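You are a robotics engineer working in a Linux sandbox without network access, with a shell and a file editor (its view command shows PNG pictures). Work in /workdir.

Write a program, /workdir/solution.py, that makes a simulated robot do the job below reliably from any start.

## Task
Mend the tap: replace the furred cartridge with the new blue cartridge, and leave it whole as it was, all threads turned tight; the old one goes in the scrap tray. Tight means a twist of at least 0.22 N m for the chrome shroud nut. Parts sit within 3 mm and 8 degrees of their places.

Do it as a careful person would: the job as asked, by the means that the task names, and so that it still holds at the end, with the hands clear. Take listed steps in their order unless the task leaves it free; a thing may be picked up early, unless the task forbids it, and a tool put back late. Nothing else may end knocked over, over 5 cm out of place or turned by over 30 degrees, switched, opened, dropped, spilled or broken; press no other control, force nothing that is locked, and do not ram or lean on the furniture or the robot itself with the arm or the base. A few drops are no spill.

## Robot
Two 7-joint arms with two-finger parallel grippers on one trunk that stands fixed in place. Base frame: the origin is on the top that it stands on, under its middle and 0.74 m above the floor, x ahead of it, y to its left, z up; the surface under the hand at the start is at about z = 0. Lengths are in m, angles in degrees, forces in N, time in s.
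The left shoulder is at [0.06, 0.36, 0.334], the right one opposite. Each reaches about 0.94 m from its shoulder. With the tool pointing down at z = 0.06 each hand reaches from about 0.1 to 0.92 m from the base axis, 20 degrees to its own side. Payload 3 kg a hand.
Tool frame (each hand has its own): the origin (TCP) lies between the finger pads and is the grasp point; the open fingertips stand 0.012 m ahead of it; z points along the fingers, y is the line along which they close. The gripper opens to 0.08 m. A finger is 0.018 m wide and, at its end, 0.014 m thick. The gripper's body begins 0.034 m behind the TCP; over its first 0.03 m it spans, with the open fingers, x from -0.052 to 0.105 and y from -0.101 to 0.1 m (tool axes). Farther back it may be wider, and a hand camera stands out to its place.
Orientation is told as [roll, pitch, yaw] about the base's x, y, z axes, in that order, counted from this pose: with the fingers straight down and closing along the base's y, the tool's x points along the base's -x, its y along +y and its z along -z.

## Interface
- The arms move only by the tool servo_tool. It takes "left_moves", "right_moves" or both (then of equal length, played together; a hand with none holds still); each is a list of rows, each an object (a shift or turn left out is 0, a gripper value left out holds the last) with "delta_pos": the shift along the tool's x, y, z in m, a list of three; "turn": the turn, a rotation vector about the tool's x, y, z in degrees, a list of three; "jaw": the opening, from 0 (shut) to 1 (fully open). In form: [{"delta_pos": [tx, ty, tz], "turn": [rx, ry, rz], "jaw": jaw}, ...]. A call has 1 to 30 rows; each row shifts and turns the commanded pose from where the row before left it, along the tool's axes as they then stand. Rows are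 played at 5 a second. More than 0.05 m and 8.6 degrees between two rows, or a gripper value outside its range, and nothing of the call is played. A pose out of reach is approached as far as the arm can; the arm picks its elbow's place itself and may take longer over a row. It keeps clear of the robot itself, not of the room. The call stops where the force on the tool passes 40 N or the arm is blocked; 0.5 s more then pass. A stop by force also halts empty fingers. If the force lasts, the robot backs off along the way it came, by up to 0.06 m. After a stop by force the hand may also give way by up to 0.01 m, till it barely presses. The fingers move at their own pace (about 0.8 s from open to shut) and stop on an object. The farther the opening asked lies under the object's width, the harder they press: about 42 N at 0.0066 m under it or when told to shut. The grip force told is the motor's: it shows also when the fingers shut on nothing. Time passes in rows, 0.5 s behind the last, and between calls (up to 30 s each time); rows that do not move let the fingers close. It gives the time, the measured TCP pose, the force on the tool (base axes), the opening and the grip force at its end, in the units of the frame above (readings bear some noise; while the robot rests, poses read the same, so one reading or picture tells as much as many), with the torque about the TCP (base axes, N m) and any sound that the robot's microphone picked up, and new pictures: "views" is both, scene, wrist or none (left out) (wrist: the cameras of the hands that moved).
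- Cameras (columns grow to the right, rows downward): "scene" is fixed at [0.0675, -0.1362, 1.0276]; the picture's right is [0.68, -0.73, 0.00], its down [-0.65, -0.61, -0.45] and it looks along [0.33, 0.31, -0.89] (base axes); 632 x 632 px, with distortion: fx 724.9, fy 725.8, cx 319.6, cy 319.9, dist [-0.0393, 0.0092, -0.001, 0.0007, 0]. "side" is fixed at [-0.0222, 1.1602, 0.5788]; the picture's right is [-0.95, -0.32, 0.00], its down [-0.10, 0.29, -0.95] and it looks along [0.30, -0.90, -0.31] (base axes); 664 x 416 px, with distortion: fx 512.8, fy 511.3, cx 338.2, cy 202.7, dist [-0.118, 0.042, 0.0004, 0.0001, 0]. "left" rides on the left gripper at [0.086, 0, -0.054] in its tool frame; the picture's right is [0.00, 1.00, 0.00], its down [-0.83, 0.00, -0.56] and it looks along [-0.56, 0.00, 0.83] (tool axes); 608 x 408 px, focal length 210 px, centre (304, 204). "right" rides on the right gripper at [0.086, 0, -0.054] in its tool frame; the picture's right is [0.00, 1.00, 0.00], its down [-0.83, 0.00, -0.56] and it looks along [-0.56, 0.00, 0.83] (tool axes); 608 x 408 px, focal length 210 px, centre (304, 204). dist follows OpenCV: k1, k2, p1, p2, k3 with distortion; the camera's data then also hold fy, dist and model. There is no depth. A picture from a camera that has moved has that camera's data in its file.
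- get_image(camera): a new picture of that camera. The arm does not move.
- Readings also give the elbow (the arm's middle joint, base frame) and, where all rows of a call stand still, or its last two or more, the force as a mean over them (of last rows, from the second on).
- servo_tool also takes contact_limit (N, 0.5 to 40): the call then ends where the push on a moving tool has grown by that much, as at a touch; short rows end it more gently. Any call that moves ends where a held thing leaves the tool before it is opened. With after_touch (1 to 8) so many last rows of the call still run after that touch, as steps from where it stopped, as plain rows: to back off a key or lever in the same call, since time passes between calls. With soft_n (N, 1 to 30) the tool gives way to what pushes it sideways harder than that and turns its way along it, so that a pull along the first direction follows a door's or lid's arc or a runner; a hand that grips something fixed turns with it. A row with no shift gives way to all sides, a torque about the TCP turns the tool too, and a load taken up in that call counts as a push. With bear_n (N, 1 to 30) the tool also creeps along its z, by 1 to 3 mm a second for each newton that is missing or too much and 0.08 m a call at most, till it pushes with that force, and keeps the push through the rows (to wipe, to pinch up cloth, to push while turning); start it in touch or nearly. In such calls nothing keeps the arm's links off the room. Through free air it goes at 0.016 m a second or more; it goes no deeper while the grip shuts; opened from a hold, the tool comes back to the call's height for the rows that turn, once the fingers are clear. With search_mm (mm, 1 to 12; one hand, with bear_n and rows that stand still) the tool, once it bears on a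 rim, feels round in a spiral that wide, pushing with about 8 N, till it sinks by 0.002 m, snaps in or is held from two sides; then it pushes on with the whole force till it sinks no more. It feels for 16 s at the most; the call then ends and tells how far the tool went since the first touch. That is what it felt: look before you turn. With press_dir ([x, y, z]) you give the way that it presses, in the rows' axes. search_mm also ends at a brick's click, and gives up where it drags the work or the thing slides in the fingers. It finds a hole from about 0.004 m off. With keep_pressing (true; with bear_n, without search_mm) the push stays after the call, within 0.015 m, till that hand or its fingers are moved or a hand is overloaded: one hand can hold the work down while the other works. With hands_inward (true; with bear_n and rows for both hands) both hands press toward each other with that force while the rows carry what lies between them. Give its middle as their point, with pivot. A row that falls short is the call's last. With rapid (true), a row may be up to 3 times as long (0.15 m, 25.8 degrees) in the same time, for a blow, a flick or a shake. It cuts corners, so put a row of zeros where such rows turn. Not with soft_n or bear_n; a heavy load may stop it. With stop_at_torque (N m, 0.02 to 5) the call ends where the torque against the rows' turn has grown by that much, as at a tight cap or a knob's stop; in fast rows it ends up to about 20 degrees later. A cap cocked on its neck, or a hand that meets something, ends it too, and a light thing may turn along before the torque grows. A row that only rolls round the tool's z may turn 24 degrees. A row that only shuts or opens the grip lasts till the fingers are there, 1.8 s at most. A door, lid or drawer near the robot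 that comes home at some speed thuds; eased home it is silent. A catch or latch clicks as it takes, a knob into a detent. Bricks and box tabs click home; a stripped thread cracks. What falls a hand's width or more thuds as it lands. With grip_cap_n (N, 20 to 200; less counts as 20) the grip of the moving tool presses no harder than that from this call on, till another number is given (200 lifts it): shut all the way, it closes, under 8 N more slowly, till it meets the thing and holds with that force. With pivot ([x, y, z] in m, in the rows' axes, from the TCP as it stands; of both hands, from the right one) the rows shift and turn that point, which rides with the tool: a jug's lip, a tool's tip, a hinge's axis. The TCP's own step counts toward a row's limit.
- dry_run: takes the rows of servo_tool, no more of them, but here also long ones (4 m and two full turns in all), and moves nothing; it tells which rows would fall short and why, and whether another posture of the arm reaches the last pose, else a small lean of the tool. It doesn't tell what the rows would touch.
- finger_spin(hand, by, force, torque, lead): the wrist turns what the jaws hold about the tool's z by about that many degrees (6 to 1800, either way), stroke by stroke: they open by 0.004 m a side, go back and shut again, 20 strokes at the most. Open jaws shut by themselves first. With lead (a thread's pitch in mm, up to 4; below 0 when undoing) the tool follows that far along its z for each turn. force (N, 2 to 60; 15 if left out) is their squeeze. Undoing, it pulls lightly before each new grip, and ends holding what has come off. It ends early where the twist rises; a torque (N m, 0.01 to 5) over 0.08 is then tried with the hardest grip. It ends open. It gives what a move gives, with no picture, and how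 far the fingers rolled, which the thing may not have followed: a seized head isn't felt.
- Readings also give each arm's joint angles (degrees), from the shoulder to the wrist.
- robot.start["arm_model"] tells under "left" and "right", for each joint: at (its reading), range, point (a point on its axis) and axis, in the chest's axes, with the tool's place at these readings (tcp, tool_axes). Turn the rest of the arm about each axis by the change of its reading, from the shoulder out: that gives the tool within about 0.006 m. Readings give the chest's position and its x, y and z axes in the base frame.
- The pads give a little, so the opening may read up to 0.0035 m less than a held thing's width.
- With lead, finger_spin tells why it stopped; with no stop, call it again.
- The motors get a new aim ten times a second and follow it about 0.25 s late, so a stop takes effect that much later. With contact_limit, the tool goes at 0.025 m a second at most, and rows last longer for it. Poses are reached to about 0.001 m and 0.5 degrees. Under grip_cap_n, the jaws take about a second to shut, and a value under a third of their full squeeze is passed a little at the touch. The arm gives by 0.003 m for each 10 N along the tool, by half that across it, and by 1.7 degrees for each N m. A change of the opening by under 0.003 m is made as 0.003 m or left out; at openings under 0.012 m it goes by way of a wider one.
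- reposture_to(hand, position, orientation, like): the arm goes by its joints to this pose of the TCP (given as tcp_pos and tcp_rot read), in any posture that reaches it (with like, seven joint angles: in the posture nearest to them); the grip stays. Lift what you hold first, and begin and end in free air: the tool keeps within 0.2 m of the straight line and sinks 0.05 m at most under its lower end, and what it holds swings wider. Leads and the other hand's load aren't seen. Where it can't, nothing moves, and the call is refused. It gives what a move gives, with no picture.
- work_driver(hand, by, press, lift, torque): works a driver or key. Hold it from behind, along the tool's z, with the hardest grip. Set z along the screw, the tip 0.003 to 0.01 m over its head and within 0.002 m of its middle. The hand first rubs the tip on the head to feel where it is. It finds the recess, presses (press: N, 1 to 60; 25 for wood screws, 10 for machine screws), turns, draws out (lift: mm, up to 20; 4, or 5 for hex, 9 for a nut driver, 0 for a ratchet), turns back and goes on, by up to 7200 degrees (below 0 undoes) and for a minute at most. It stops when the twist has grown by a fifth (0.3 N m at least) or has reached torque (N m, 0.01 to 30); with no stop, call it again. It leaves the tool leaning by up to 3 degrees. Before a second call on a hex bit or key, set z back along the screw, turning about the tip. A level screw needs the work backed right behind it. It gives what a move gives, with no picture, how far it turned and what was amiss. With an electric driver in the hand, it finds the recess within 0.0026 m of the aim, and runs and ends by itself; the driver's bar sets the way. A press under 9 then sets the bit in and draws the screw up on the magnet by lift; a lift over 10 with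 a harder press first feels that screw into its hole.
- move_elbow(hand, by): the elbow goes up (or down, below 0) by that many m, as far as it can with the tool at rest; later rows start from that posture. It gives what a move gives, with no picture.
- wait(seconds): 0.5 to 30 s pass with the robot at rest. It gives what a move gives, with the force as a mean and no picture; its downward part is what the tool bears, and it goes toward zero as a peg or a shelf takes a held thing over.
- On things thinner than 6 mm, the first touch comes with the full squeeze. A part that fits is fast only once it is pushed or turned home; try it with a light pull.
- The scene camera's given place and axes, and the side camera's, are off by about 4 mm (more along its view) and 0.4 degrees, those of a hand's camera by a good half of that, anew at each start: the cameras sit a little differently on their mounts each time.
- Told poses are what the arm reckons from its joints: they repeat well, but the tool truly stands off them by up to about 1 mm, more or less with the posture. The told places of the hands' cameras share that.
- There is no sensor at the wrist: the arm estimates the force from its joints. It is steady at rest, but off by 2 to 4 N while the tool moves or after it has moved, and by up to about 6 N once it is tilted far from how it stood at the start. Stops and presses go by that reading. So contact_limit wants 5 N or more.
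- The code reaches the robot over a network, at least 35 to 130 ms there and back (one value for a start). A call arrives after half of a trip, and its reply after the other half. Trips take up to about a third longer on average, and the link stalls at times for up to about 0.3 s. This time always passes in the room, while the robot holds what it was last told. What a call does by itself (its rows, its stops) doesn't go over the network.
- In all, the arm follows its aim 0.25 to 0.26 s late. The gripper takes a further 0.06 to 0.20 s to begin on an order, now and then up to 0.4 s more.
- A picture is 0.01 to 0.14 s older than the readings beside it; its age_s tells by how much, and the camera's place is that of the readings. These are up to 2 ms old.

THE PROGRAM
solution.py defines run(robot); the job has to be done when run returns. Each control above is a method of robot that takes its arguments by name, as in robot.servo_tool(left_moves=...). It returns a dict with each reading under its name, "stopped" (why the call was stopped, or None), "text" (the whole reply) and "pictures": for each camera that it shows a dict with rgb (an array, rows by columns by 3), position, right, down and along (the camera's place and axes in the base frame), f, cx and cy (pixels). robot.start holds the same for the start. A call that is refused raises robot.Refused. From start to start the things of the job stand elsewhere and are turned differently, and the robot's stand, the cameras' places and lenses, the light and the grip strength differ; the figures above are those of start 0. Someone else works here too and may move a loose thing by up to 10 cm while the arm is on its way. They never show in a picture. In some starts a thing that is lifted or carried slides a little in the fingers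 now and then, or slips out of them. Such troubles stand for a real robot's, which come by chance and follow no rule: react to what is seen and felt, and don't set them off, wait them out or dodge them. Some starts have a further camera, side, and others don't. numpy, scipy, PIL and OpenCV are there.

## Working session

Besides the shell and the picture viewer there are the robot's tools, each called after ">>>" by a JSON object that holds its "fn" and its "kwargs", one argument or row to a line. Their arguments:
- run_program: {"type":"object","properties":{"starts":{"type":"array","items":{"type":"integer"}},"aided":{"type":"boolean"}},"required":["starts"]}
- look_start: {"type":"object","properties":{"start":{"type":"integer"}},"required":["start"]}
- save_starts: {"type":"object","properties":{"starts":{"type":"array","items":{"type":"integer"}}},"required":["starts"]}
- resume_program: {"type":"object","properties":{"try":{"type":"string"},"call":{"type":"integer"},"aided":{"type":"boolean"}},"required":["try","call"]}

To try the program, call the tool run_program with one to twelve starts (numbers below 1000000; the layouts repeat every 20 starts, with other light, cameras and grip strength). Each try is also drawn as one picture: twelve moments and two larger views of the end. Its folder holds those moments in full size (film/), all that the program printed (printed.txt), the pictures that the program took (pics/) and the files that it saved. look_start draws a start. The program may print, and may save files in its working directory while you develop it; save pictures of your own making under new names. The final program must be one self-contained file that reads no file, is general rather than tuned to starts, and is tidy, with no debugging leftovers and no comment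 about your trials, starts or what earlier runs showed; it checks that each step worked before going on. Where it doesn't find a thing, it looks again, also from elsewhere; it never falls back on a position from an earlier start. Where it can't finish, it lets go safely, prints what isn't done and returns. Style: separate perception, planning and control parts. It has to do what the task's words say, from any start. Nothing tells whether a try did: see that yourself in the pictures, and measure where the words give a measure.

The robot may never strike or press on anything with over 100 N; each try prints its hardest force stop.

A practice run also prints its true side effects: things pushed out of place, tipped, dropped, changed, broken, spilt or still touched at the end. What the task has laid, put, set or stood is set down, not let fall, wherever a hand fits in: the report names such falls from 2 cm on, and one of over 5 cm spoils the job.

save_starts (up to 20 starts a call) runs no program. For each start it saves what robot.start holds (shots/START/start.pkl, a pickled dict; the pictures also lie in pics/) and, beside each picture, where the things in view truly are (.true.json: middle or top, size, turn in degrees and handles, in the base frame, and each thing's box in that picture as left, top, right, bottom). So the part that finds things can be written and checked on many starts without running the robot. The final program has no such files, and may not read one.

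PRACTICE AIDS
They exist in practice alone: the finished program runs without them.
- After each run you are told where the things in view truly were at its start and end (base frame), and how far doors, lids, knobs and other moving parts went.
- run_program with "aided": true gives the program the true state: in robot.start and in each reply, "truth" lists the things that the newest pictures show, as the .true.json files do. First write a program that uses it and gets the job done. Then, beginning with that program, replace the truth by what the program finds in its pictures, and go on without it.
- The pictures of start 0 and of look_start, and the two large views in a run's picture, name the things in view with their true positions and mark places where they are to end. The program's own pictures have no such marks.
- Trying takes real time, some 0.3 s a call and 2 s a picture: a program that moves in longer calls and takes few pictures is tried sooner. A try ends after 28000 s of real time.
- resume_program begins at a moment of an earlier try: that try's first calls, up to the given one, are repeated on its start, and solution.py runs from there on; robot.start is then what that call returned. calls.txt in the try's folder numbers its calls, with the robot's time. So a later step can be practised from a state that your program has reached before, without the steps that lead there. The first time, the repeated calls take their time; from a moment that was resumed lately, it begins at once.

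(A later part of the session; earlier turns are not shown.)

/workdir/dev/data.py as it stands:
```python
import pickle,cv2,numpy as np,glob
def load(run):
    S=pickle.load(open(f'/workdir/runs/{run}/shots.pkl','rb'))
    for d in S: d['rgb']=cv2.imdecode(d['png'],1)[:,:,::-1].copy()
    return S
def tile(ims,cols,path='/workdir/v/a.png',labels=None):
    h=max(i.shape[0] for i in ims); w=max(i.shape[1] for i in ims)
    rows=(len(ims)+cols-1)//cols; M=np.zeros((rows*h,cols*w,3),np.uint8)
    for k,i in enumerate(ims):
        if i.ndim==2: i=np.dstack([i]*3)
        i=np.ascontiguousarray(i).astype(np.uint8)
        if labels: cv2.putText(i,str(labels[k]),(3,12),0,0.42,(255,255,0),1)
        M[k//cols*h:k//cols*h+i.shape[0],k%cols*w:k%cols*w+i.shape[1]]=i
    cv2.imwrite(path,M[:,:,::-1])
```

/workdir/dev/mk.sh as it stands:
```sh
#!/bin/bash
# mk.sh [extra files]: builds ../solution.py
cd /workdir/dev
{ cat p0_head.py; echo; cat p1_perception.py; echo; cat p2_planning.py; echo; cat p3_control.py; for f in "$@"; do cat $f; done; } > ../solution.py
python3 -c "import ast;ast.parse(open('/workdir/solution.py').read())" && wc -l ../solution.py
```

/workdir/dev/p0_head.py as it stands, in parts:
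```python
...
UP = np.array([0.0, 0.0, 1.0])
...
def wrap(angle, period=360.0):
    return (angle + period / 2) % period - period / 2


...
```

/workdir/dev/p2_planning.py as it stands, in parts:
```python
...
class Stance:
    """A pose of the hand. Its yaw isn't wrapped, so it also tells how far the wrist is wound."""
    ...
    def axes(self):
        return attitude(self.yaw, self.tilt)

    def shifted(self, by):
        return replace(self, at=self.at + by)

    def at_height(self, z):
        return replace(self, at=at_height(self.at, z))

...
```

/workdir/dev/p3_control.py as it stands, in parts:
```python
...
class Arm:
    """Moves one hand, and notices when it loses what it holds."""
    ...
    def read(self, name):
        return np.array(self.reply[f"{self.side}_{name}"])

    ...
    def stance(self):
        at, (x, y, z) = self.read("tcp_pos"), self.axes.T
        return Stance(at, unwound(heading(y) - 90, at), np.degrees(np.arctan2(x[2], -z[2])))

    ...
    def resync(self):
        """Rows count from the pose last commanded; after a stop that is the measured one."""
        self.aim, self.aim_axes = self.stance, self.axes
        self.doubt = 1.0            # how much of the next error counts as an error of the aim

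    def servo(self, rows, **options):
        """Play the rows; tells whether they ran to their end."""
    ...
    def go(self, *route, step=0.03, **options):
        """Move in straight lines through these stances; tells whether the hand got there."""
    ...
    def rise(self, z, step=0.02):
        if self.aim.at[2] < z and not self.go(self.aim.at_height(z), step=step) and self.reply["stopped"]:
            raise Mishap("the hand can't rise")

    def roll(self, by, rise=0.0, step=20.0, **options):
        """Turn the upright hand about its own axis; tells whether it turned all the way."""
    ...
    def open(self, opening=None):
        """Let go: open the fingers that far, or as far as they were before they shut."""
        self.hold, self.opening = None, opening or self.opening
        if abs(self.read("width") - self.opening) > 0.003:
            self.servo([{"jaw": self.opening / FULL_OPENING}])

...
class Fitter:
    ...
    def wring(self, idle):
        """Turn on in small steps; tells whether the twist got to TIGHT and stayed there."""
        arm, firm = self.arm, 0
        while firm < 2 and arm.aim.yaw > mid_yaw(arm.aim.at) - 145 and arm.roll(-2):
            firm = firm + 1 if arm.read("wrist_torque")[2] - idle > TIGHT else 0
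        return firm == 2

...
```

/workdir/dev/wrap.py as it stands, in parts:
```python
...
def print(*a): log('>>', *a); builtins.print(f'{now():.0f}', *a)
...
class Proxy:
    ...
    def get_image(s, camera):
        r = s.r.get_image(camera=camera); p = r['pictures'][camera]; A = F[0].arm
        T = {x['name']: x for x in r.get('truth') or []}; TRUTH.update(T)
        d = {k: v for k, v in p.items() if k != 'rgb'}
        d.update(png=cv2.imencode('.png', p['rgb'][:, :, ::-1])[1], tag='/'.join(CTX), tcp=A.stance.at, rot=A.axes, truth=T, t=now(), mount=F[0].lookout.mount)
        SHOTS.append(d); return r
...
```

View /workdir/v/a.png

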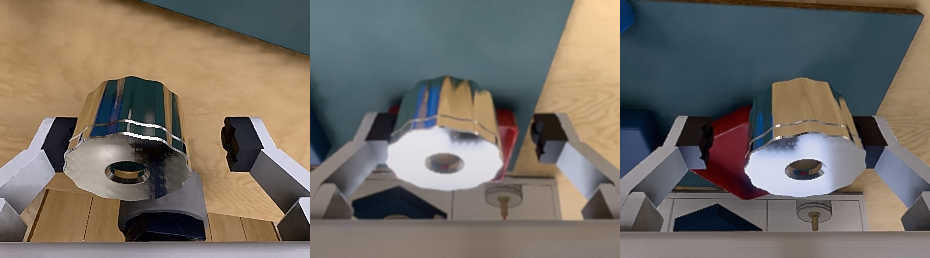

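```bash
cd /workdir/runs; for s in 1 2 8; do echo == $s; grep -n -B8 -A6 ">> Trying again: the \(shroud nut isn't where\|shroud nut slipped\|hand was stopped\)" 027_start$s/log.txt | cut -c1-230 | cut -d- -f2- | head -60; done
```

```text
== 1
 279.4   dry <[385.4 -29.1 159.1] y91 t0><[374.5 175.  200. ] y56 t0>  row 2, 3 (row 2: joint 1 at its end (1 is at the shoulder); short by 0.063 m and 10.0 degrees; anothe
 279.4   dry <[385.4 -29.1 159.1] y91 t0><[434.5 135.  200. ] y56 t0>  row 2, 3 (row 2: joint 1 at its end (1 is at the shoulder); short by 0.026 m and 5.0 degrees; another
 279.4   dry <[385.4 -29.1 159.1] y91 t0><[434.5 195.  200. ] y56 t0>  row 2, 3 (row 2: joint 1 at its end (1 is at the shoulder); short by 0.087 m and 13.0 degrees; anothe
 279.4   dry <[385.4 -29.1 159.1] y91 t0><[374.5 135.  200. ] y56 t0>  row 2, 3 (row 2: joint 1 at its end (1 is at the shoulder); short by 0.022 m and 4.0 degrees; another
 279.4   dry <[385.4 -29.1 159.1] y91 t0><[374.5 195.  200. ] y56 t0>  row 2, 3 (row 2: joint 1 at its end (1 is at the shoulder); short by 0.084 m and 13.0 degrees; anothe
 279.4   dry <[385.4 -29.1 159.1] y91 t0><[454.5 155.  200. ] y56 t0>  row 2, 3 (row 2: joint 1 at its end (1 is at the shoulder); short by 0.05 m and 8.0 degrees; another 
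 279.4   dry <[385.4 -29.1 159.1] y91 t0><[454.5 175.  200. ] y56 t0>  row 2, 3 (row 2: joint 1 at its end (1 is at the shoulder); short by 0.07 m and 11.0 degrees; another
 279.4   note [414.8 111.8 198.8] ['right hand out of reach, approached as far as the arm can: row 8 (row 8: joint 1 at its end (1 is at the shoulder); short by 0.003']
78: 284.9 >> Trying again: the hand was stopped on its way.
 284.9 recover()
 286.0  set_down(<[ 332.  -167.    37.5] y-33 t0>)
 294.4   feel_down(0.0375,0.0140) -> True <[ 331.7 -166.2   36.8] y-33 t0> w 26.5 F [-2.1  0.6  0.4] Tz 0.01
 297.3    fit_again confirm furred cartridge at [ 330.6 -165.4   30. ] lean 0 score 0.39 err [-0.4  0.6  0. ] tilt 0 
 297.3    fit_again confirm furred cartridge at [ 330.6 -165.4   30. ] lean 0 score 0.39 err [-0.4  0.6  0. ] tilt 0 
 297.3 scrap()
-
 423.6   fit_loose examine shroud nut at [188.2  67.4  14.5] lean 0 score 0.46 err [ 0.2 -0.6 -0.5] tilt 0 next [(180, 0.2), (90, 0.18)] 
 423.6  lobe_yaw put_on shroud nut err -1.0 
 423.6  take_loose(shroud nut,.,.,<[188.2  67.4  18. ] y181 t0>)
 432.6    fit_again confirm shroud nut at [188.2  68.3  14.5] lean 0 score 0.43 err [ 0.2  0.3 -0.5] tilt 0 
 432.6    fit_again confirm shroud nut at [188.2  67.9  14.5] lean 0 score 0.44 err [ 0.2 -0.1 -0.5] tilt 0 
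 438.2   shut_on(shroud nut) -> . <[187.7  67.6  17.3] y181 t-0> w 48.3 F [-0.9 -0.4 -1.6] Tz -0.12
 439.9  seat(90.4412)
 439.9   note [187.9  67.1 121.5] ['stopped in row 3 (right hand): the held thing left the tool; the commanded pose is now the measured one']
122: 441.1 >> Trying again: the shroud nut slipped out of the fingers.
 441.1 recover()
 445.0 put_on(shroud nut)
 455.1   fit_on_tap sight_tap blue cartridge at [385.2 -29.2 108. ] lean 0 score 0.52 err [ 0.2 -0.2  0. ] tilt 0 
 464.5   fit_on_tap fell_on_tap shroud nut at [387.7 -30.5 108.5] lean 0 score 0.21 err [206.7 -92.5  93.5] tilt 0 
 477.2   find_rectangle survey tray err [1. 0.] 0 
 477.2   fit_again survey head at [304.  103.9  26.5] lean 0 score 0.68 err [ 0.   0.9 -0.5] tilt 0 
 477.2   fit_again survey furred cartridge at [414.2 176.8  46. ] lean 0 score 0.41 err [ 0.2 -0.2  0. ] tilt 0 
 477.2  fit_loose put_on shroud nut at [302.2 102.7  26.5] lean 180 score 0.44 err [121.2  40.7  11.5] tilt 0 next [(180, 0.44), (180, 0.44)] [14.6s]
 501.2   fit_loose examine head at [303.4 103.6  26.5] lean 0 score 0.70 err [-0.6  0.6 -0.5] tilt 0 next [(180, 0.46), (90, 0.28)] 
 501.2   fit_loose examine shroud nut at [303.3 103.3  26.5] lean 180 score 0.40 err [122.3  41.3  11.5] tilt 0 next [(0, 0.31), (90, 0.23)] 
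 511.4   fit_loose examine shroud nut at [181.3  61.8  14.5] lean 0 score 0.49 err [ 0.3 -0.2 -0.5] tilt 0 next [(90, 0.23), (90, 0.23)] 
 511.4  lobe_yaw put_on shroud nut err -1.0 
 511.4  take_loose(shroud nut,.,.,<[181.3  61.8  18. ] y140 t0>)
 518.4    fit_again confirm shroud nut at [192.5  49.1  14.5] lean 0 score 0.11 err [  4.5 -68.9  -0.5] tilt 0 
137: 518.4 >> Trying again: the shroud nut isn't where it should be.
 518.4 recover()
 522.1 put_on(shroud nut)
 533.7   fit_on_tap sight_tap blue cartridge at [385.7 -29.1 108. ] lean 0 score 0.49 err [ 0.7 -0.1  0. ] tilt 0 
 543.5   fit_loose examine shroud nut at [208.1  60.5  24.5] lean 90 score 0.27 err [ 20.1 -57.5   9.5] tilt 0 next [(90, 0.26), (90, 0.26)] 
 559.7   find_rectangle survey tray err [1. 0.] 0 
 559.7   fit_again survey head at [304.1 103.8  26.5] lean 0 score 0.67 err [ 0.1  0.8 -0.5] tilt 0 
== 2
 477.5   feel_down(0.1260,0.0050) -> True <[384.8 -30.2 126.6] y90 t0> w 20.2 F [-1.2  1.7  3.5] Tz 0.21
 477.5  touch_top() -> 0.0006 <[384.8 -30.2 126.6] y90 t0> w 20.2 F [-1.2  1.7  3.5] Tz 0.21
 477.5 put_on(shroud nut)
 488.1   fit_on_tap sight_tap blue cartridge at [384.8 -29.5 108. ] lean 0 score 0.49 err [-0.2  0.5  0. ] tilt 0 
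 497.6   fit_loose examine shroud nut at [179.1  94.   14.5] lean 0 score 0.46 err [-0.9  0.  -0.5] tilt 0 next [(90, 0.18), (180, 0.18)] 
 497.6  lobe_yaw put_on shroud nut err 0.0 
 497.6  take_loose(shroud nut,.,.,<[179.1  94.   18. ] y153 t0>)
 505.0    fit_again confirm shroud nut at [191.4  90.6  14.5] lean 0 score 0.08 err [61.4  9.6 -0.5] tilt 0 
122: 505.0 >> Trying again: the shroud nut isn't where it should be.
 505.0 recover()
 508.6 put_on(shroud nut)
 518.7   fit_on_tap sight_tap blue cartridge at [385.  -29.6 108. ] lean 0 score 0.50 err [0.  0.4 0. ] tilt 0 
 527.8   fit_loose examine shroud nut at [207.2 127.2  24.5] lean 90 score 0.19 err [77.2 46.2  9.5] tilt 0 next [(90, 0.18), (90, 0.14)] 
 543.3   find_rectangle survey tray err [-2.7  0.2] 1 
 543.3   fit_again survey head at [186.5 -41.   14.5] lean 0 score 0.66 err [-0.5  0.  -0.5] tilt 0 
== 8
 368.5   feel_down(0.1260,0.0050) -> True <[385.9 168.8 127.4] y103 t-0> w 20.5 F [-0.8 -0.7  0.9] Tz 0.11
 368.5  touch_top() -> 0.0014 <[385.9 168.8 127.4] y103 t-0> w 20.5 F [-0.8 -0.7  0.9] Tz 0.11
 368.5 put_on(shroud nut)
 379.4   fit_on_tap sight_tap blue cartridge at [386.8 169.9 108. ] lean 0 score 0.51 err [ 0.8 -0.1  0. ] tilt 0 
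 388.0   fit_loose examine shroud nut at [216.2  11.   14.5] lean 0 score 0.46 err [ 0.2 -1.  -0.5] tilt 0 next [(180, 0.25), (90, 0.24)] 
 388.0  lobe_yaw put_on shroud nut err 0.0 
 388.0  take_loose(shroud nut,.,.,<[216.2  11.   18. ] y108 t0>)
 394.4    fit_again confirm shroud nut at [211.2  20.6  14.5] lean 0 score 0.07 err [ 65.2 -36.4  -0.5] tilt 0 
94: 394.4 >> Trying again: the shroud nut isn't where it should be.
 394.4 recover()
 397.9 put_on(shroud nut)
 408.5   fit_on_tap sight_tap blue cartridge at [385.  168.1 108. ] lean 0 score 0.48 err [-1.  -1.9  0. ] tilt 0 
 417.8   fit_loose examine shroud nut at [185.3  22.9  24.5] lean 90 score 0.08 err [ 50.3 -41.1   9.5] tilt 0 next [(90, 0.08), (90, 0.08)] 
 433.0   find_rectangle survey tray err [ 1.  -0.5] 0 
 433.0   fit_again survey head at [200.2  91.3  14.5] lean 0 score 0.59 err [ 1.2 -2.7 -0.5] tilt 0 
```

```bash
cd /workdir/dev; cat > u2.py <<'E'
from off import *
ims=[]
for run,t in [('027_start3',231),('027_start9',231)]:
    for d in load(run):
        if round(d['t'])==t:
            ims.append(cv2.resize(np.asarray(d['rgb'])[215:365,180:440],None,fx=4,fy=4,interpolation=cv2.INTER_CUBIC))
tile(ims,1)
E
python3 u2.py; cd ../runs; for s in 3 5 9; do echo == $s; awk '{t=$0} /./' 027_start$s/calls.txt | sed -n '1,2p'; grep -n "" 027_start$s/calls.txt | awk -F'[: ]+' '$0 ~ / 2[0-4][0-9]\.[0-9]/' | cut -c1-150 | head -32; done; cat ../dev/x1.py
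```

```text
== 3
1 1.8 s servo_tool
2 2.8 s servo_tool
115:115 200.8 s servo_tool
116:116 203.2 s servo_tool
117:117 204.3 s servo_tool
118:118 205.8 s servo_tool
119:119 208.2 s servo_tool
120:120 209.2 s servo_tool
121:121 210.9 s servo_tool
122:122 213.2 s servo_tool
123:123 214.2 s servo_tool
124:124 219.0 s servo_tool
125:125 219.4 s dry_run
126:126 224.5 s servo_tool
127:127 225.4 s servo_tool
128:128 228.4 s servo_tool
129:129 229.4 s servo_tool
130:130 230.8 s servo_tool
131:131 230.8 s get_image
132:132 234.3 s servo_tool
133:133 234.4 s dry_run
134:134 238.2 s servo_tool
135:135 238.2 s get_image
136:136 238.4 s dry_run
137:137 242.4 s servo_tool
138:138 242.4 s get_image
139:139 242.6 s dry_run
140:140 246.5 s servo_tool
141:141 246.6 s get_image
142:142 247.0 s dry_run
== 5
1 1.5 s servo_tool
2 2.5 s servo_tool
112:112 200.8 s servo_tool
113:113 202.5 s servo_tool
114:114 204.9 s servo_tool
115:115 205.9 s servo_tool
116:116 207.8 s servo_tool
117:117 210.2 s servo_tool
118:118 211.2 s servo_tool
119:119 212.8 s servo_tool
120:120 215.4 s servo_tool
121:121 216.5 s servo_tool
122:122 218.2 s servo_tool
123:123 220.6 s servo_tool
124:124 221.6 s servo_tool
125:125 226.4 s servo_tool
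126:126 226.9 s dry_run
127:127 233.6 s servo_tool
128:128 234.6 s servo_tool
129:129 237.8 s servo_tool
130:130 239.2 s servo_tool
131:131 240.6 s servo_tool
132:132 240.7 s get_image
133:133 244.0 s servo_tool
134:134 244.2 s dry_run
135:135 247.6 s servo_tool
136:136 247.7 s get_image
137:137 248.0 s dry_run
== 9
1 1.2 s servo_tool
2 2.1 s servo_tool
118:118 202.1 s servo_tool
119:119 203.1 s servo_tool
120:120 204.4 s servo_tool
121:121 206.8 s servo_tool
122:122 207.8 s servo_tool
123:123 209.2 s servo_tool
124:124 211.6 s servo_tool
125:125 212.6 s servo_tool
126:126 217.3 s servo_tool
127:127 217.7 s dry_run
128:128 224.3 s servo_tool
129:129 225.2 s servo_tool
130:130 228.3 s servo_tool
131:131 229.3 s servo_tool
132:132 230.7 s servo_tool
133:133 230.7 s get_image
134:134 234.0 s servo_tool
135:135 234.1 s dry_run
136:136 237.3 s servo_tool
137:137 237.4 s get_image
138:138 237.5 s dry_run
139:139 241.7 s servo_tool
140:140 241.8 s get_image
141:141 241.9 s dry_run
142:142 246.1 s servo_tool
143:143 246.1 s get_image
144:144 246.6 s dry_run
145:145 249.9 s servo_tool
def rel(A,tag):
    r=A.robot.get_image(camera='right'); x={t['name']:t for t in r['truth']}.get('chrome shroud nut')
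    print(tag,'w',round(float(A.read('width'))*1000,1),'z',round(A.height*1000,1),'F',A.read('contact_force'),x and ((A.axes.T@(np.array(x['centre'])-A.stance.at)*1000).round(1),x['tilt'],round(wrap(x['yaw']-A.stance.yaw,30))))
def run(robot):
    A=Arm(robot,'right'); rel(A,'start')
    A.open(0.067); rel(A,'open')
    A.servo([{'jaw':0}]); rel(A,'shut')
    A.open(0.067); rel(A,'open')
    A.open(0.08); rel(A,'wide')
    A.go(A.aim.shifted(-0.003*UP),step=0.002); rel(A,'down')
    A.roll(15); rel(A,'roll')
    A.rise(0.05); rel(A,'up')
```

View /workdir/v/a.png

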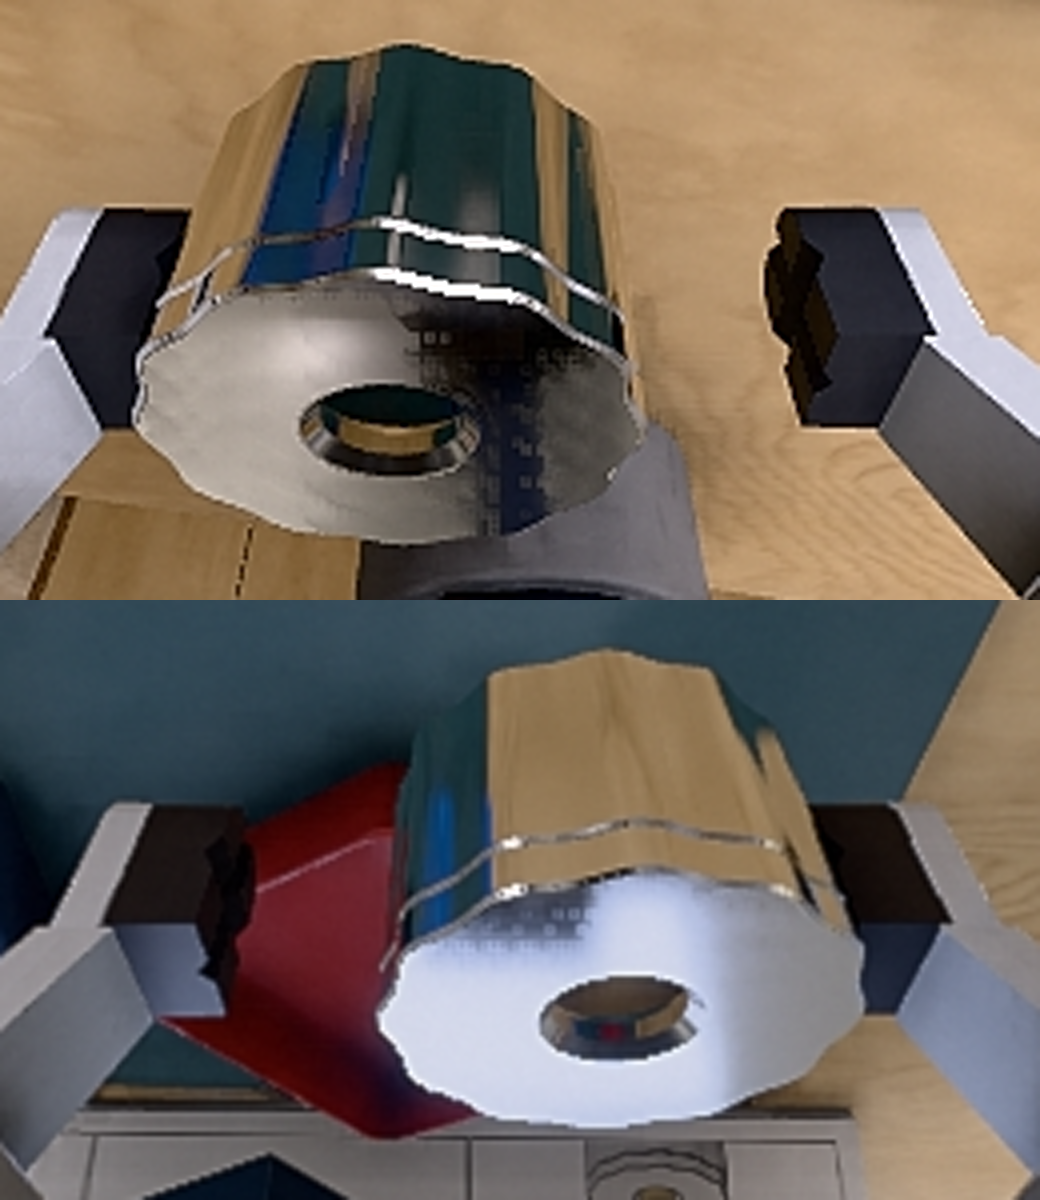

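```bash
cd /workdir/dev; cat > x2.py <<'E'
np.set_printoptions(precision=1, suppress=True, linewidth=200)
def nut(A):
    r=A.robot.get_image(camera='right'); return {t['name']:t for t in r['truth']}.get('chrome shroud nut')
def rel(A,tag,quiet=False):
    x=nut(A); o=A.axes.T@(np.array(x['centre'])-A.stance.at)*1000
    if not quiet: print(tag,'w',round(float(A.read('width'))*1000,1),'z',round(A.height*1000,1),'F',A.read('contact_force'),o.round(1),x['tilt'],round(wrap(x['yaw']-A.stance.yaw,30)))
    return x,o
def run(robot):
    A=Arm(robot,'right'); rel(A,'start')
    A.open(0.067); rel(A,'open')
    for i in range(3):
        A.servo([{'jaw':0}]); A.open(0.067); rel(A,'shut, open')
    A.go(A.aim.shifted(-0.002*UP),step=0.002); rel(A,'down2')
    A.go(A.aim.shifted(-0.002*UP),step=0.002); rel(A,'down4')
    A.open(0.08); rel(A,'wide')
    A.roll(15); rel(A,'roll')
    A.rise(0.05); rel(A,'up')
E
./mk.sh x2.py
```

```text
1338 ../solution.py
```

>>> {"fn": "resume_program", "kwargs": {
  "try": "027_start3",
  "call": 128,
  "aided": true
}}

```text
start 3: the program ran to its end; ended at 244 s after 22 calls; force stops 0; side effects: tp nut is still touched; tp nut does not stay where it was left; picture: runs/028_start3/film.png
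truly, at the start (base frame, m): blue cartridge middle [0.234, 0.164, 0.042], turned 159.0 degrees; chrome shroud nut middle [0.385, -0.03, 0.104], turned -90.0 degrees; white tap head middle [0.385, -0.03, 0.137], turned -90.0 degrees; scrap top [0.415, 0.175, 0.016], turned -90.0 degrees; pillar tap leaflet middle [0.608, 0.023, 0.133], turned -88.0 degrees; scrap tray middle [0.415, 0.175, 0.023], turned -90.0 degrees; east sash window middle [1.015, -0.05, 0.552], slid to 0.0 (shut 0.0, open 0.45); yellow t-shirt middle [0.437, -0.295, 0.022], its own corners (two of the hem, then the upper outer ends) [[0.386, -0.318, 0.003], [0.441, -0.289, 0.002], [0.469, -0.357, 0.001], [0.393, -0.18, 0.002]], the middle of its top edge [0.482, -0.26, 0.002], 22% lying open; pillar tap body middle [0.357, -0.03, 0.057], turned -90.0 degrees
truly, at the end (base frame, m): blue cartridge middle [0.234, 0.164, 0.042], turned 159.0 degrees; chrome shroud nut middle [0.18, 0.089, 0.043], turned 139.0 degrees; white tap head middle [0.306, 0.094, 0.027], turned 180.0 degrees; furred cartridge middle [0.385, -0.03, 0.108], turned -90.0 degrees; scrap top [0.415, 0.175, 0.016], turned -90.0 degrees; tap parts board middle [0.355, 0.065, 0.006], turned -90.0 degrees; pillar tap body middle [0.357, -0.03, 0.057], turned -90.0 degrees; scrap tray middle [0.415, 0.175, 0.023], turned -90.0 degrees; gold coffee capsule middle [0.24, 0.26, -0.168], turned -90.0 degrees; mini purple jam jar middle [0.325, 0.265, -0.161], turned -90.0 degrees; shortbread packet middle [0.41, 0.26, -0.145], turned -90.0 degrees; tray goods board middle [0.365, -0.125, -0.179], turned -90.0 degrees; black hub nut middle [0.23, 0.09, -0.34], turned -90.0 degrees; orange capacitor middle [0.23, 0.155, -0.333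], turned -90.0 degrees; brass spacer middle [0.23, 0.025, -0.343], turned -90.0 degrees; green tea carton middle [0.49, 0.265, -0.151], turned -90.0 degrees
truly, parts that move: east sash window slides from 0 (shut) to 450 (open) mm: 0 at the start, 0 to 0 on the way, 0 at the end
start w 48.2 z 18.9 F [1.6 1.  0.2] [-0.3  0.4  3.9] 1 14
open w 67.2 z 18.9 F [ 1.4  0.4 -0.4] [-0.1 -9.1  3.9] 1 14
shut, open w 67.2 z 18.8 F [ 0.7  0.4 -0.5] [ 0.6 -9.1  3.8] 1 14
shut, open w 67.2 z 18.7 F [ 0.4  0.5 -0.4] [ 0.7 -9.   3.7] 0 14
shut, open w 67.2 z 18.9 F [0.9 0.7 0.3] [ 0.5 -8.9  3.9] 1 14
down2 w 67.1 z 18.8 F [ 1.3 -1.8  6.4] [ 0.7 -9.5  3.8] 1 14
down4 w 67.1 z 18.6 F [ 2.3 -2.2 10. ] [ 0.8 -9.3  3.7] 1 14
wide w 79.9 z 18.5 F [ 0.7 -1.  -0.4] [  0.8 -15.6   3.7] 0 14
roll w 79.9 z 18.8 F [ 1.2 -2.  11. ] [  0.4 -15.4   3.9] 1 14
up w 79.9 z 47.1 F [ 0.3 -0.7 -1.5] [  0.5 -15.6   4. ] 1 15
```

```bash
cd /workdir/runs; for f in 02[0-7]_*/log.txt; do python3 - $f <<'E'
import sys,re
L=open(sys.argv[1]).read().split('\n')
for i,l in enumerate(L):
    if 'confirm shroud nut' in l and 'feel_down' in L[i-1]:
        m=re.search(r'feel_down\((\S+),.*<\[(.*?)\] y(\S+).* w (\S+) F (\[.*\])',L[i-1]); e=re.search(r'err \[(.*?)\]',l)
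        print(sys.argv[1][:12],l.split()[0],'dz',round(float(m[2].split()[2])-float(m[1])*1000+3.5,1),'planned',m[1],'w',m[4],m[5],'err',e and e[1])
E
done
```

```text
022_start0/l 228.3 dz 5.7 planned 0.0180 w 49.9 [ 0.2  0.2 -1.1] err -1.  -0.3 -0.5
024_start10/ 321.4 dz 4.2 planned 0.0180 w 49.0 [-0.3  0.1  1. ] err   8.3  -3.8 -59.5
024_start12/ 375.9 dz 10.1 planned 0.0180 w 48.3 [-0.8 -2.4  2.3] err -0.2  0.3 -0.5
024_start7/l 291.2 dz 4.2 planned 0.0180 w 49.8 [ 1.5 -1.6  0.7] err  -7.5 -27.4 -60.5
024_start7/l 715.7 dz 3.6 planned 0.0320 w 48.6 [ 2.7 -0.2  2.4] err 0.5 0.9 0.1
024_start8/l 343.5 dz 3.9 planned 0.0180 w 48.8 [0.4 0.2 1.1] err  0.5 -0.1 -0.5
026_start10/ 278.5 dz 3.3 planned 0.0180 w 48.3 [-1.6 -0.8  1.1] err  0.8  0.3 -0.5
026_start10/ 423.8 dz 2.7 planned 0.0251 w 48.3 [-1.5 -1.5  6.5] err  0.8 -0.6  0.3
026_start18/ 306.7 dz 5.2 planned 0.0180 w 48.3 [0.4 1.1 1.5] err  1.2  0.4 -0.5
026_start7/l 232.2 dz 6.1 planned 0.0180 w 48.3 [0.2 1.6 1.7] err  0.2  0.9 -0.5
027_start1/l 239.1 dz 5.5 planned 0.0180 w 48.3 [-2.   0.5 -0.3] err -0.2  0.7 -0.5
027_start2/l 236.6 dz 3.8 planned 0.0180 w 48.5 [-0.3 -1.2  2.1] err -0.4 -0.2 -0.5
027_start3/l 230.8 dz 4.4 planned 0.0180 w 48.2 [1.6 1.  0.2] err   2.9  -2.2 -58.5
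027_start4/l 241.2 dz 3.3 planned 0.0180 w 48.2 [ 1.   1.3 -1.7] err -0.   0.1 -0.5
027_start5/l 240.6 dz 4.5 planned 0.0300 w 48.2 [0.5 1.1 0. ] err   6.1  22.5 -59.5
027_start6/l 230.5 dz 4.8 planned 0.0180 w 48.4 [-0.3 -0.7  1. ] err  0.2  0.5 -0.5
027_start8/l 260.7 dz 5.9 planned 0.0180 w 48.5 [-1.3  0.3  2.5] err  0.3 -0.6 -0.5
027_start8/l 666.7 dz 3.1 planned 0.0200 w 48.2 [-0.1 -1.6  0.2] err -0.5 -1.6 -0.2
027_start8/l 715.8 dz 7.0 planned 0.0182 w 48.2 [ 0.7 -1.9  0.4] err -0.1  0.9 -0.5
027_start8/l 755.8 dz 3.4 planned 0.0200 w 48.2 [ 1.8 -0.2 -0.8] err -0.4  0.2 -0.6
027_start9/l 230.7 dz 4.5 planned 0.0300 w 48.2 [-1.2 -0.3 -0.4] err  -9.5 -25.6 -59.5
```

```bash
cd /workdir/dev; cat > x2.py <<'E'
np.set_printoptions(precision=1, suppress=True, linewidth=200)
def nut(A):
    r=A.robot.get_image(camera='right'); return {t['name']:t for t in r['truth']}.get('chrome shroud nut')
def rel(A,tag,quiet=False):
    x=nut(A); o=A.axes.T@(np.array(x['centre'])-A.stance.at)*1000
    if not quiet: print(tag,'w',round(float(A.read('width'))*1000,1),'z',round(A.height*1000,1),'F',A.read('contact_force'),o.round(1),x['tilt'],round(wrap(x['yaw']-A.stance.yaw,30)))
    return x,o
def free(A):
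    for k in range(12):
        ok=A.servo([{"delta_pos": [0, 0, 0.0015]}, {}])
        print('  z',round(A.height*1000,1),'F',A.read('contact_force'),A.reply['stopped'])
        if not ok or (k>1 and A.read('contact_force')[2]<6): break
    A.resync(); A.rise(0.03); rel(A,'after')
def run(robot):
    A=Arm(robot,'right'); rel(A,'start')
    A.open(0.067); rel(A,'open')
    free(A)
E
./mk.sh x2.py
```

```text
1338 ../solution.py
```

>>> {"fn": "resume_program", "kwargs": {
  "try": "027_start3",
  "call": 128,
  "aided": true
}}

```text
start 3: the program ran to its end; ended at 242 s after 17 calls; force stops 0; side effects: tp nut is still touched; picture: runs/029_start3/film.png
truly, at the start (base frame, m): blue cartridge middle [0.234, 0.164, 0.042], turned 159.0 degrees; chrome shroud nut middle [0.385, -0.03, 0.104], turned -90.0 degrees; white tap head middle [0.385, -0.03, 0.137], turned -90.0 degrees; scrap top [0.415, 0.175, 0.016], turned -90.0 degrees; pillar tap leaflet middle [0.608, 0.023, 0.133], turned -88.0 degrees; scrap tray middle [0.415, 0.175, 0.023], turned -90.0 degrees; east sash window middle [1.015, -0.05, 0.552], slid to 0.0 (shut 0.0, open 0.45); yellow t-shirt middle [0.437, -0.295, 0.022], its own corners (two of the hem, then the upper outer ends) [[0.386, -0.318, 0.003], [0.441, -0.289, 0.002], [0.469, -0.357, 0.001], [0.393, -0.18, 0.002]], the middle of its top edge [0.482, -0.26, 0.002], 22% lying open; pillar tap body middle [0.357, -0.03, 0.057], turned -90.0 degrees
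truly, at the end (base frame, m): blue cartridge middle [0.234, 0.164, 0.042], turned 159.0 degrees; chrome shroud nut middle [0.186, 0.088, 0.015], turned 123.0 degrees; white tap head middle [0.306, 0.094, 0.027], turned 180.0 degrees; furred cartridge middle [0.385, -0.03, 0.108], turned -90.0 degrees; scrap top [0.415, 0.175, 0.016], turned -90.0 degrees; tap parts board middle [0.355, 0.065, 0.006], turned -90.0 degrees; pillar tap body middle [0.357, -0.03, 0.057], turned -90.0 degrees; scrap tray middle [0.415, 0.175, 0.023], turned -90.0 degrees; gold coffee capsule middle [0.24, 0.26, -0.168], turned -90.0 degrees; mini purple jam jar middle [0.325, 0.265, -0.161], turned -90.0 degrees; shortbread packet middle [0.41, 0.26, -0.145], turned -90.0 degrees; tray goods board middle [0.365, -0.125, -0.179], turned -90.0 degrees; black hub nut middle [0.23, 0.09, -0.34], turned -90.0 degrees; orange capacitor middle [0.23, 0.155, -0.333], turned -90.0 degrees; brass spacer middle [0.23, 0.025, -0.343], turned -90.0 degrees; green tea carton middle [0.49, 0.265, -0.151], turned -90.0 degrees
truly, parts that move: east sash window slides from 0 (shut) to 450 (open) mm: 0 at the start, 0 to 0 on the way, 0 at the end
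start w 48.2 z 18.9 F [1.6 1.  0.2] [-0.3  0.4  3.9] 1 14
open w 67.2 z 18.9 F [ 1.4  0.4 -0.4] [-0.1 -9.1  3.9] 1 14
  z 18.8 F [ 1.8 -0.4  1.9] None
  z 18.6 F [ 0.  -0.7  6.9] None
  z 18.5 F [ 1.  -2.7 10.1] None
  z 18.4 F [-0.5 -3.2 12.6] None
  z 18.4 F [ 0.6 -3.6 16.9] None
  z 18.0 F [ 0.6 -2.8 18.8] None
  z 18.0 F [-1.5 -3.8 23.4] None
  z 17.8 F [-0.9 -3.3 26.7] None
  z 17.7 F [-3.5 -4.  29.4] None
  z 17.4 F [-2.  -2.6 30.8] None
  z 17.3 F [-2.7 -0.3 32.4] None
  z 17.1 F [-4.   2.  33.6] None
after w 67.3 z 19.9 F [ 0.7  0.2 13.8] [ 0.2 -8.6  4.7] 2 14
```

```bash
cd /workdir/dev; cat > x2.py <<'E'
np.set_printoptions(precision=1, suppress=True, linewidth=200)
def nut(A):
    r=A.robot.get_image(camera='right'); return {t['name']:t for t in r['truth']}.get('chrome shroud nut')
def rel(A,tag,quiet=False):
    x=nut(A); o=A.axes.T@(np.array(x['centre'])-A.stance.at)*1000
    if not quiet: print(tag,'w',round(float(A.read('width'))*1000,1),'z',round(A.height*1000,1),'F',A.read('contact_force'),'T',A.read('wrist_torque')*10,o.round(1),x['tilt'],round(wrap(x['yaw']-A.stance.yaw,30)))
    return x,o
def run(robot):
    A=Arm(robot,'right'); rel(A,'start')
    A.open(0.067); rel(A,'open')
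    base=A.aim.at_height(0.0189)
    A.go(base.shifted(-0.009*UP),step=0.002); rel(A,'press')
    for t in (6,-6,12,-12,0):
        A.go(replace(base.shifted(-0.009*UP),tilt=t),step=0.002); rel(A,f'tilt {t}')
    for t in (15,-15,0):
        A.go(replace(base.shifted(-0.009*UP),yaw=base.yaw+t),step=0.002); rel(A,f'yaw {t}')
    y=base.axes[:,1]
    for t in (-0.008,0.008,0):
        A.go(base.shifted(-0.009*UP+t*y),step=0.002); rel(A,f'y {t}')
    A.rise(0.04); rel(A,'up')
E
./mk.sh x2.py
```

```text
1341 ../solution.py
```

>>> {"fn": "resume_program", "kwargs": {
  "try": "027_start3",
  "call": 128,
  "aided": true
}}

```text
start 3: the program ran to its end; ended at 250 s after 29 calls; force stops 4, the hardest at 40 N; side effects: none; picture: runs/030_start3/film.png
truly, at the start (base frame, m): blue cartridge middle [0.234, 0.164, 0.042], turned 159.0 degrees; chrome shroud nut middle [0.385, -0.03, 0.104], turned -90.0 degrees; white tap head middle [0.385, -0.03, 0.137], turned -90.0 degrees; scrap top [0.415, 0.175, 0.016], turned -90.0 degrees; pillar tap leaflet middle [0.608, 0.023, 0.133], turned -88.0 degrees; scrap tray middle [0.415, 0.175, 0.023], turned -90.0 degrees; east sash window middle [1.015, -0.05, 0.552], slid to 0.0 (shut 0.0, open 0.45); yellow t-shirt middle [0.437, -0.295, 0.022], its own corners (two of the hem, then the upper outer ends) [[0.386, -0.318, 0.003], [0.441, -0.289, 0.002], [0.469, -0.357, 0.001], [0.393, -0.18, 0.002]], the middle of its top edge [0.482, -0.26, 0.002], 22% lying open; pillar tap body middle [0.357, -0.03, 0.057], turned -90.0 degrees
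truly, at the end (base frame, m): blue cartridge middle [0.234, 0.164, 0.042], turned 159.0 degrees; chrome shroud nut middle [0.189, 0.085, 0.015], turned 126.0 degrees; white tap head middle [0.306, 0.094, 0.027], turned 180.0 degrees; furred cartridge middle [0.385, -0.03, 0.108], turned -90.0 degrees; scrap top [0.415, 0.175, 0.016], turned -90.0 degrees; tap parts board middle [0.355, 0.065, 0.006], turned -90.0 degrees; pillar tap body middle [0.357, -0.03, 0.057], turned -90.0 degrees; scrap tray middle [0.415, 0.175, 0.023], turned -90.0 degrees; gold coffee capsule middle [0.24, 0.26, -0.168], turned -90.0 degrees; mini purple jam jar middle [0.325, 0.265, -0.161], turned -90.0 degrees; shortbread packet middle [0.41, 0.26, -0.145], turned -90.0 degrees; tray goods board middle [0.365, -0.125, -0.179], turned -90.0 degrees; black hub nut middle [0.23, 0.09, -0.34], turned -90.0 degrees; orange capacitor middle [0.23, 0.155, -0.333], turned -90.0 degrees; brass spacer middle [0.23, 0.025, -0.343], turned -90.0 degrees; green tea carton middle [0.49, 0.265, -0.151], turned -90.0 degrees
truly, parts that move: east sash window slides from 0 (shut) to 450 (open) mm: 0 at the start, 0 to 0 on the way, 0 at the end
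start w 48.2 z 18.9 F [1.6 1.  0.2] T [-3.6  0.5 -2.1] [-0.3  0.4  3.9] 1 14
open w 67.2 z 18.9 F [ 1.5  0.4 -0.4] T [-3.9  0.8 -2.1] [-0.1 -9.1  3.9] 1 14
press w 66.9 z 18.2 F [-1.4 -2.9 18.8] T [1.6 1.6 0.6] [ 0.  -8.9  2.4] 2 15
tilt 6 w 67.2 z 19.0 F [0.1 1.3 2.6] T [-4.8 -0.1 -0.8] [ 0.3 -8.2  3.3] 5 14
tilt -6 w 67.1 z 13.8 F [ 1.5 -0.3  6. ] T [-6.   1.1 -1.4] [ 2.1 -9.2 -1.3] 0 -12
tilt 12 w 67.1 z 14.2 F [-1.3 -2.7 15. ] T [-5.8  4.1  0.4] [ 3.5 -8.1 -0.1] 0 -12
tilt -12 w 66.9 z 14.0 F [ 4.5 -1.3 21.5] T [-2.6 -1.8 -2. ] [-1.6 -7.6 -0.7] 0 -12
tilt 0 w 66.8 z 12.5 F [ 3.5  0.3 23. ] T [-5.4  0.6  0.2] [ 1.  -8.1 -2.5] 0 -12
yaw 15 w 67.1 z 12.5 F [ 1.2 -1.3  2.3] T [-0.9 -0.9  0.3] [ 1.6 -7.8 -2.5] 0 10
yaw -15 w 67.1 z 12.4 F [2.3 1.4 9.9] T [-3.8  0.9  0.2] [ 1.  -8.2 -2.6] 0 2
yaw 0 w 67.1 z 12.5 F [-0.8  0.6 13.4] T [-6.5  2.2 -4.1] [ 4.  -6.4 -2.5] 0 -12
y -0.008 w 66.4 z 12.5 F [  3.5 -18.4  21.3] T [-4.5  2.7 -3.2] [ 4.  -6.  -2.5] 0 -13
y 0.008 w 67.2 z 12.5 F [ 1.1  0.4 -0.4] T [-4.5  1.5 -2.1] [ 5.  -4.1 -2.5] 0 -13
y 0 w 67.1 z 12.5 F [-3.  -0.4  8.1] T [-2.   2.5  0. ] [ 3.8 -7.  -2.5] 0 -13
up w 67.2 z 37.2 F [ 2.6  0.4 -1.2] T [-3.6  1.8 -1.7] [ 2.5 -8.2 22.2] 0 -13
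```

```bash
cd /workdir/dev; cat > x2.py <<'E'
np.set_printoptions(precision=1, suppress=True, linewidth=200)
def nut(A,name='chrome shroud nut'):
    r=A.robot.get_image(camera='right'); x={t['name']:t for t in r['truth']}.get(name)
    return x,A.axes.T@(np.array(x['centre'])-A.stance.at)*1000
def rock(A):
    base=A.aim
    for t in (7,-7,0): A.go(replace(base.shifted(-0.003*UP),tilt=t),step=0.002)
    A.resync(); A.rise(0.04); x,o=nut(A); return 'freed' if o[2]>15 else 'STILL'
def run(robot):
    A=Arm(robot,'right'); A.open(0.067); print('rock',rock(A)); out=[]
    x,o=nut(A)
    for dz in np.r_[np.arange(3.0,5.0,0.3),np.arange(-1.5,3,0.35),np.arange(5,14,0.35)]:
        yaw=A.aim.yaw+wrap(x['yaw']-15-A.aim.yaw,30)
        g=Stance(at_height(np.array(x['centre']),0.015+dz/1000),yaw)
        A.resync(); A.go(g.at_height(max(A.aim.at[2],g.at[2])),g,step=0.005)
        A.servo([{'jaw':0}]); z=A.height; A.open(0.067); x,o=nut(A)
        s=f'{z*1000-15:.1f}'
        if abs(o[1])>6:
            s+='*'
            for k in range(3):
                r=rock(A); s+=r[0]
                if r=='freed': break
                A.go(A.aim.at_height(z),step=0.005)
            x,o=nut(A)
        out.append(s)
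    print(' '.join(out))
E
./mk.sh x2.py
```

```text
1347 ../solution.py
```

>>> {"fn": "resume_program", "kwargs": {
  "try": "027_start3",
  "call": 128,
  "aided": true
}}

```text
start 3: the program ran to its end; ended at 432 s after 197 calls; force stops 0; side effects: none; picture: runs/031_start3/film.png
truly, at the start (base frame, m): blue cartridge middle [0.234, 0.164, 0.042], turned 159.0 degrees; chrome shroud nut middle [0.385, -0.03, 0.104], turned -90.0 degrees; white tap head middle [0.385, -0.03, 0.137], turned -90.0 degrees; scrap top [0.415, 0.175, 0.016], turned -90.0 degrees; pillar tap leaflet middle [0.608, 0.023, 0.133], turned -88.0 degrees; scrap tray middle [0.415, 0.175, 0.023], turned -90.0 degrees; east sash window middle [1.015, -0.05, 0.552], slid to 0.0 (shut 0.0, open 0.45); yellow t-shirt middle [0.437, -0.295, 0.022], its own corners (two of the hem, then the upper outer ends) [[0.386, -0.318, 0.003], [0.441, -0.289, 0.002], [0.469, -0.357, 0.001], [0.393, -0.18, 0.002]], the middle of its top edge [0.482, -0.26, 0.002], 22% lying open; pillar tap body middle [0.357, -0.03, 0.057], turned -90.0 degrees
truly, at the end (base frame, m): blue cartridge middle [0.234, 0.164, 0.042], turned 159.0 degrees; chrome shroud nut middle [0.185, 0.084, 0.015], turned 121.0 degrees; white tap head middle [0.306, 0.094, 0.027], turned 180.0 degrees; furred cartridge middle [0.385, -0.03, 0.108], turned -90.0 degrees; scrap top [0.415, 0.175, 0.016], turned -90.0 degrees; tap parts board middle [0.355, 0.065, 0.006], turned -90.0 degrees; pillar tap body middle [0.357, -0.03, 0.057], turned -90.0 degrees; scrap tray middle [0.415, 0.175, 0.023], turned -90.0 degrees; gold coffee capsule middle [0.24, 0.26, -0.168], turned -90.0 degrees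; mini purple jam jar middle [0.325, 0.265, -0.161], turned -90.0 degrees; shortbread packet middle [0.41, 0.26, -0.145], turned -90.0 degrees; tray goods board middle [0.365, -0.125, -0.179], turned -90.0 degrees; black hub nut middle [0.23, 0.09, -0.34], turned -90.0 degrees; orange capacitor middle [0.23, 0.155, -0.333], turned -90.0 degrees; brass spacer middle [0.23, 0.025, -0.343], turned -90.0 degrees; green tea carton middle [0.49, 0.265, -0.151], turned -90.0 degrees
truly, parts that move: east sash window slides from 0 (shut) to 450 (open) mm: 0 at the start, 0 to 0 on the way, 0 at the end
rock STILL
4.1*f 3.2 4.1 3.7 4.5 4.4 4.2 -0.7 -1.9 -0.5 -0.7 0.4 -0.1 0.8 0.7 1.6 1.5 2.4 2.3 3.4 5.1 5.1 5.8 5.9 6.8 6.7 7.3 7.2 8.2 8.0 8.6 8.5 9.4 10.2 10.0 9.9 10.6 11.0 11.5 11.3 12.2 12.3 13.2 13.1 13.0 14.0
```

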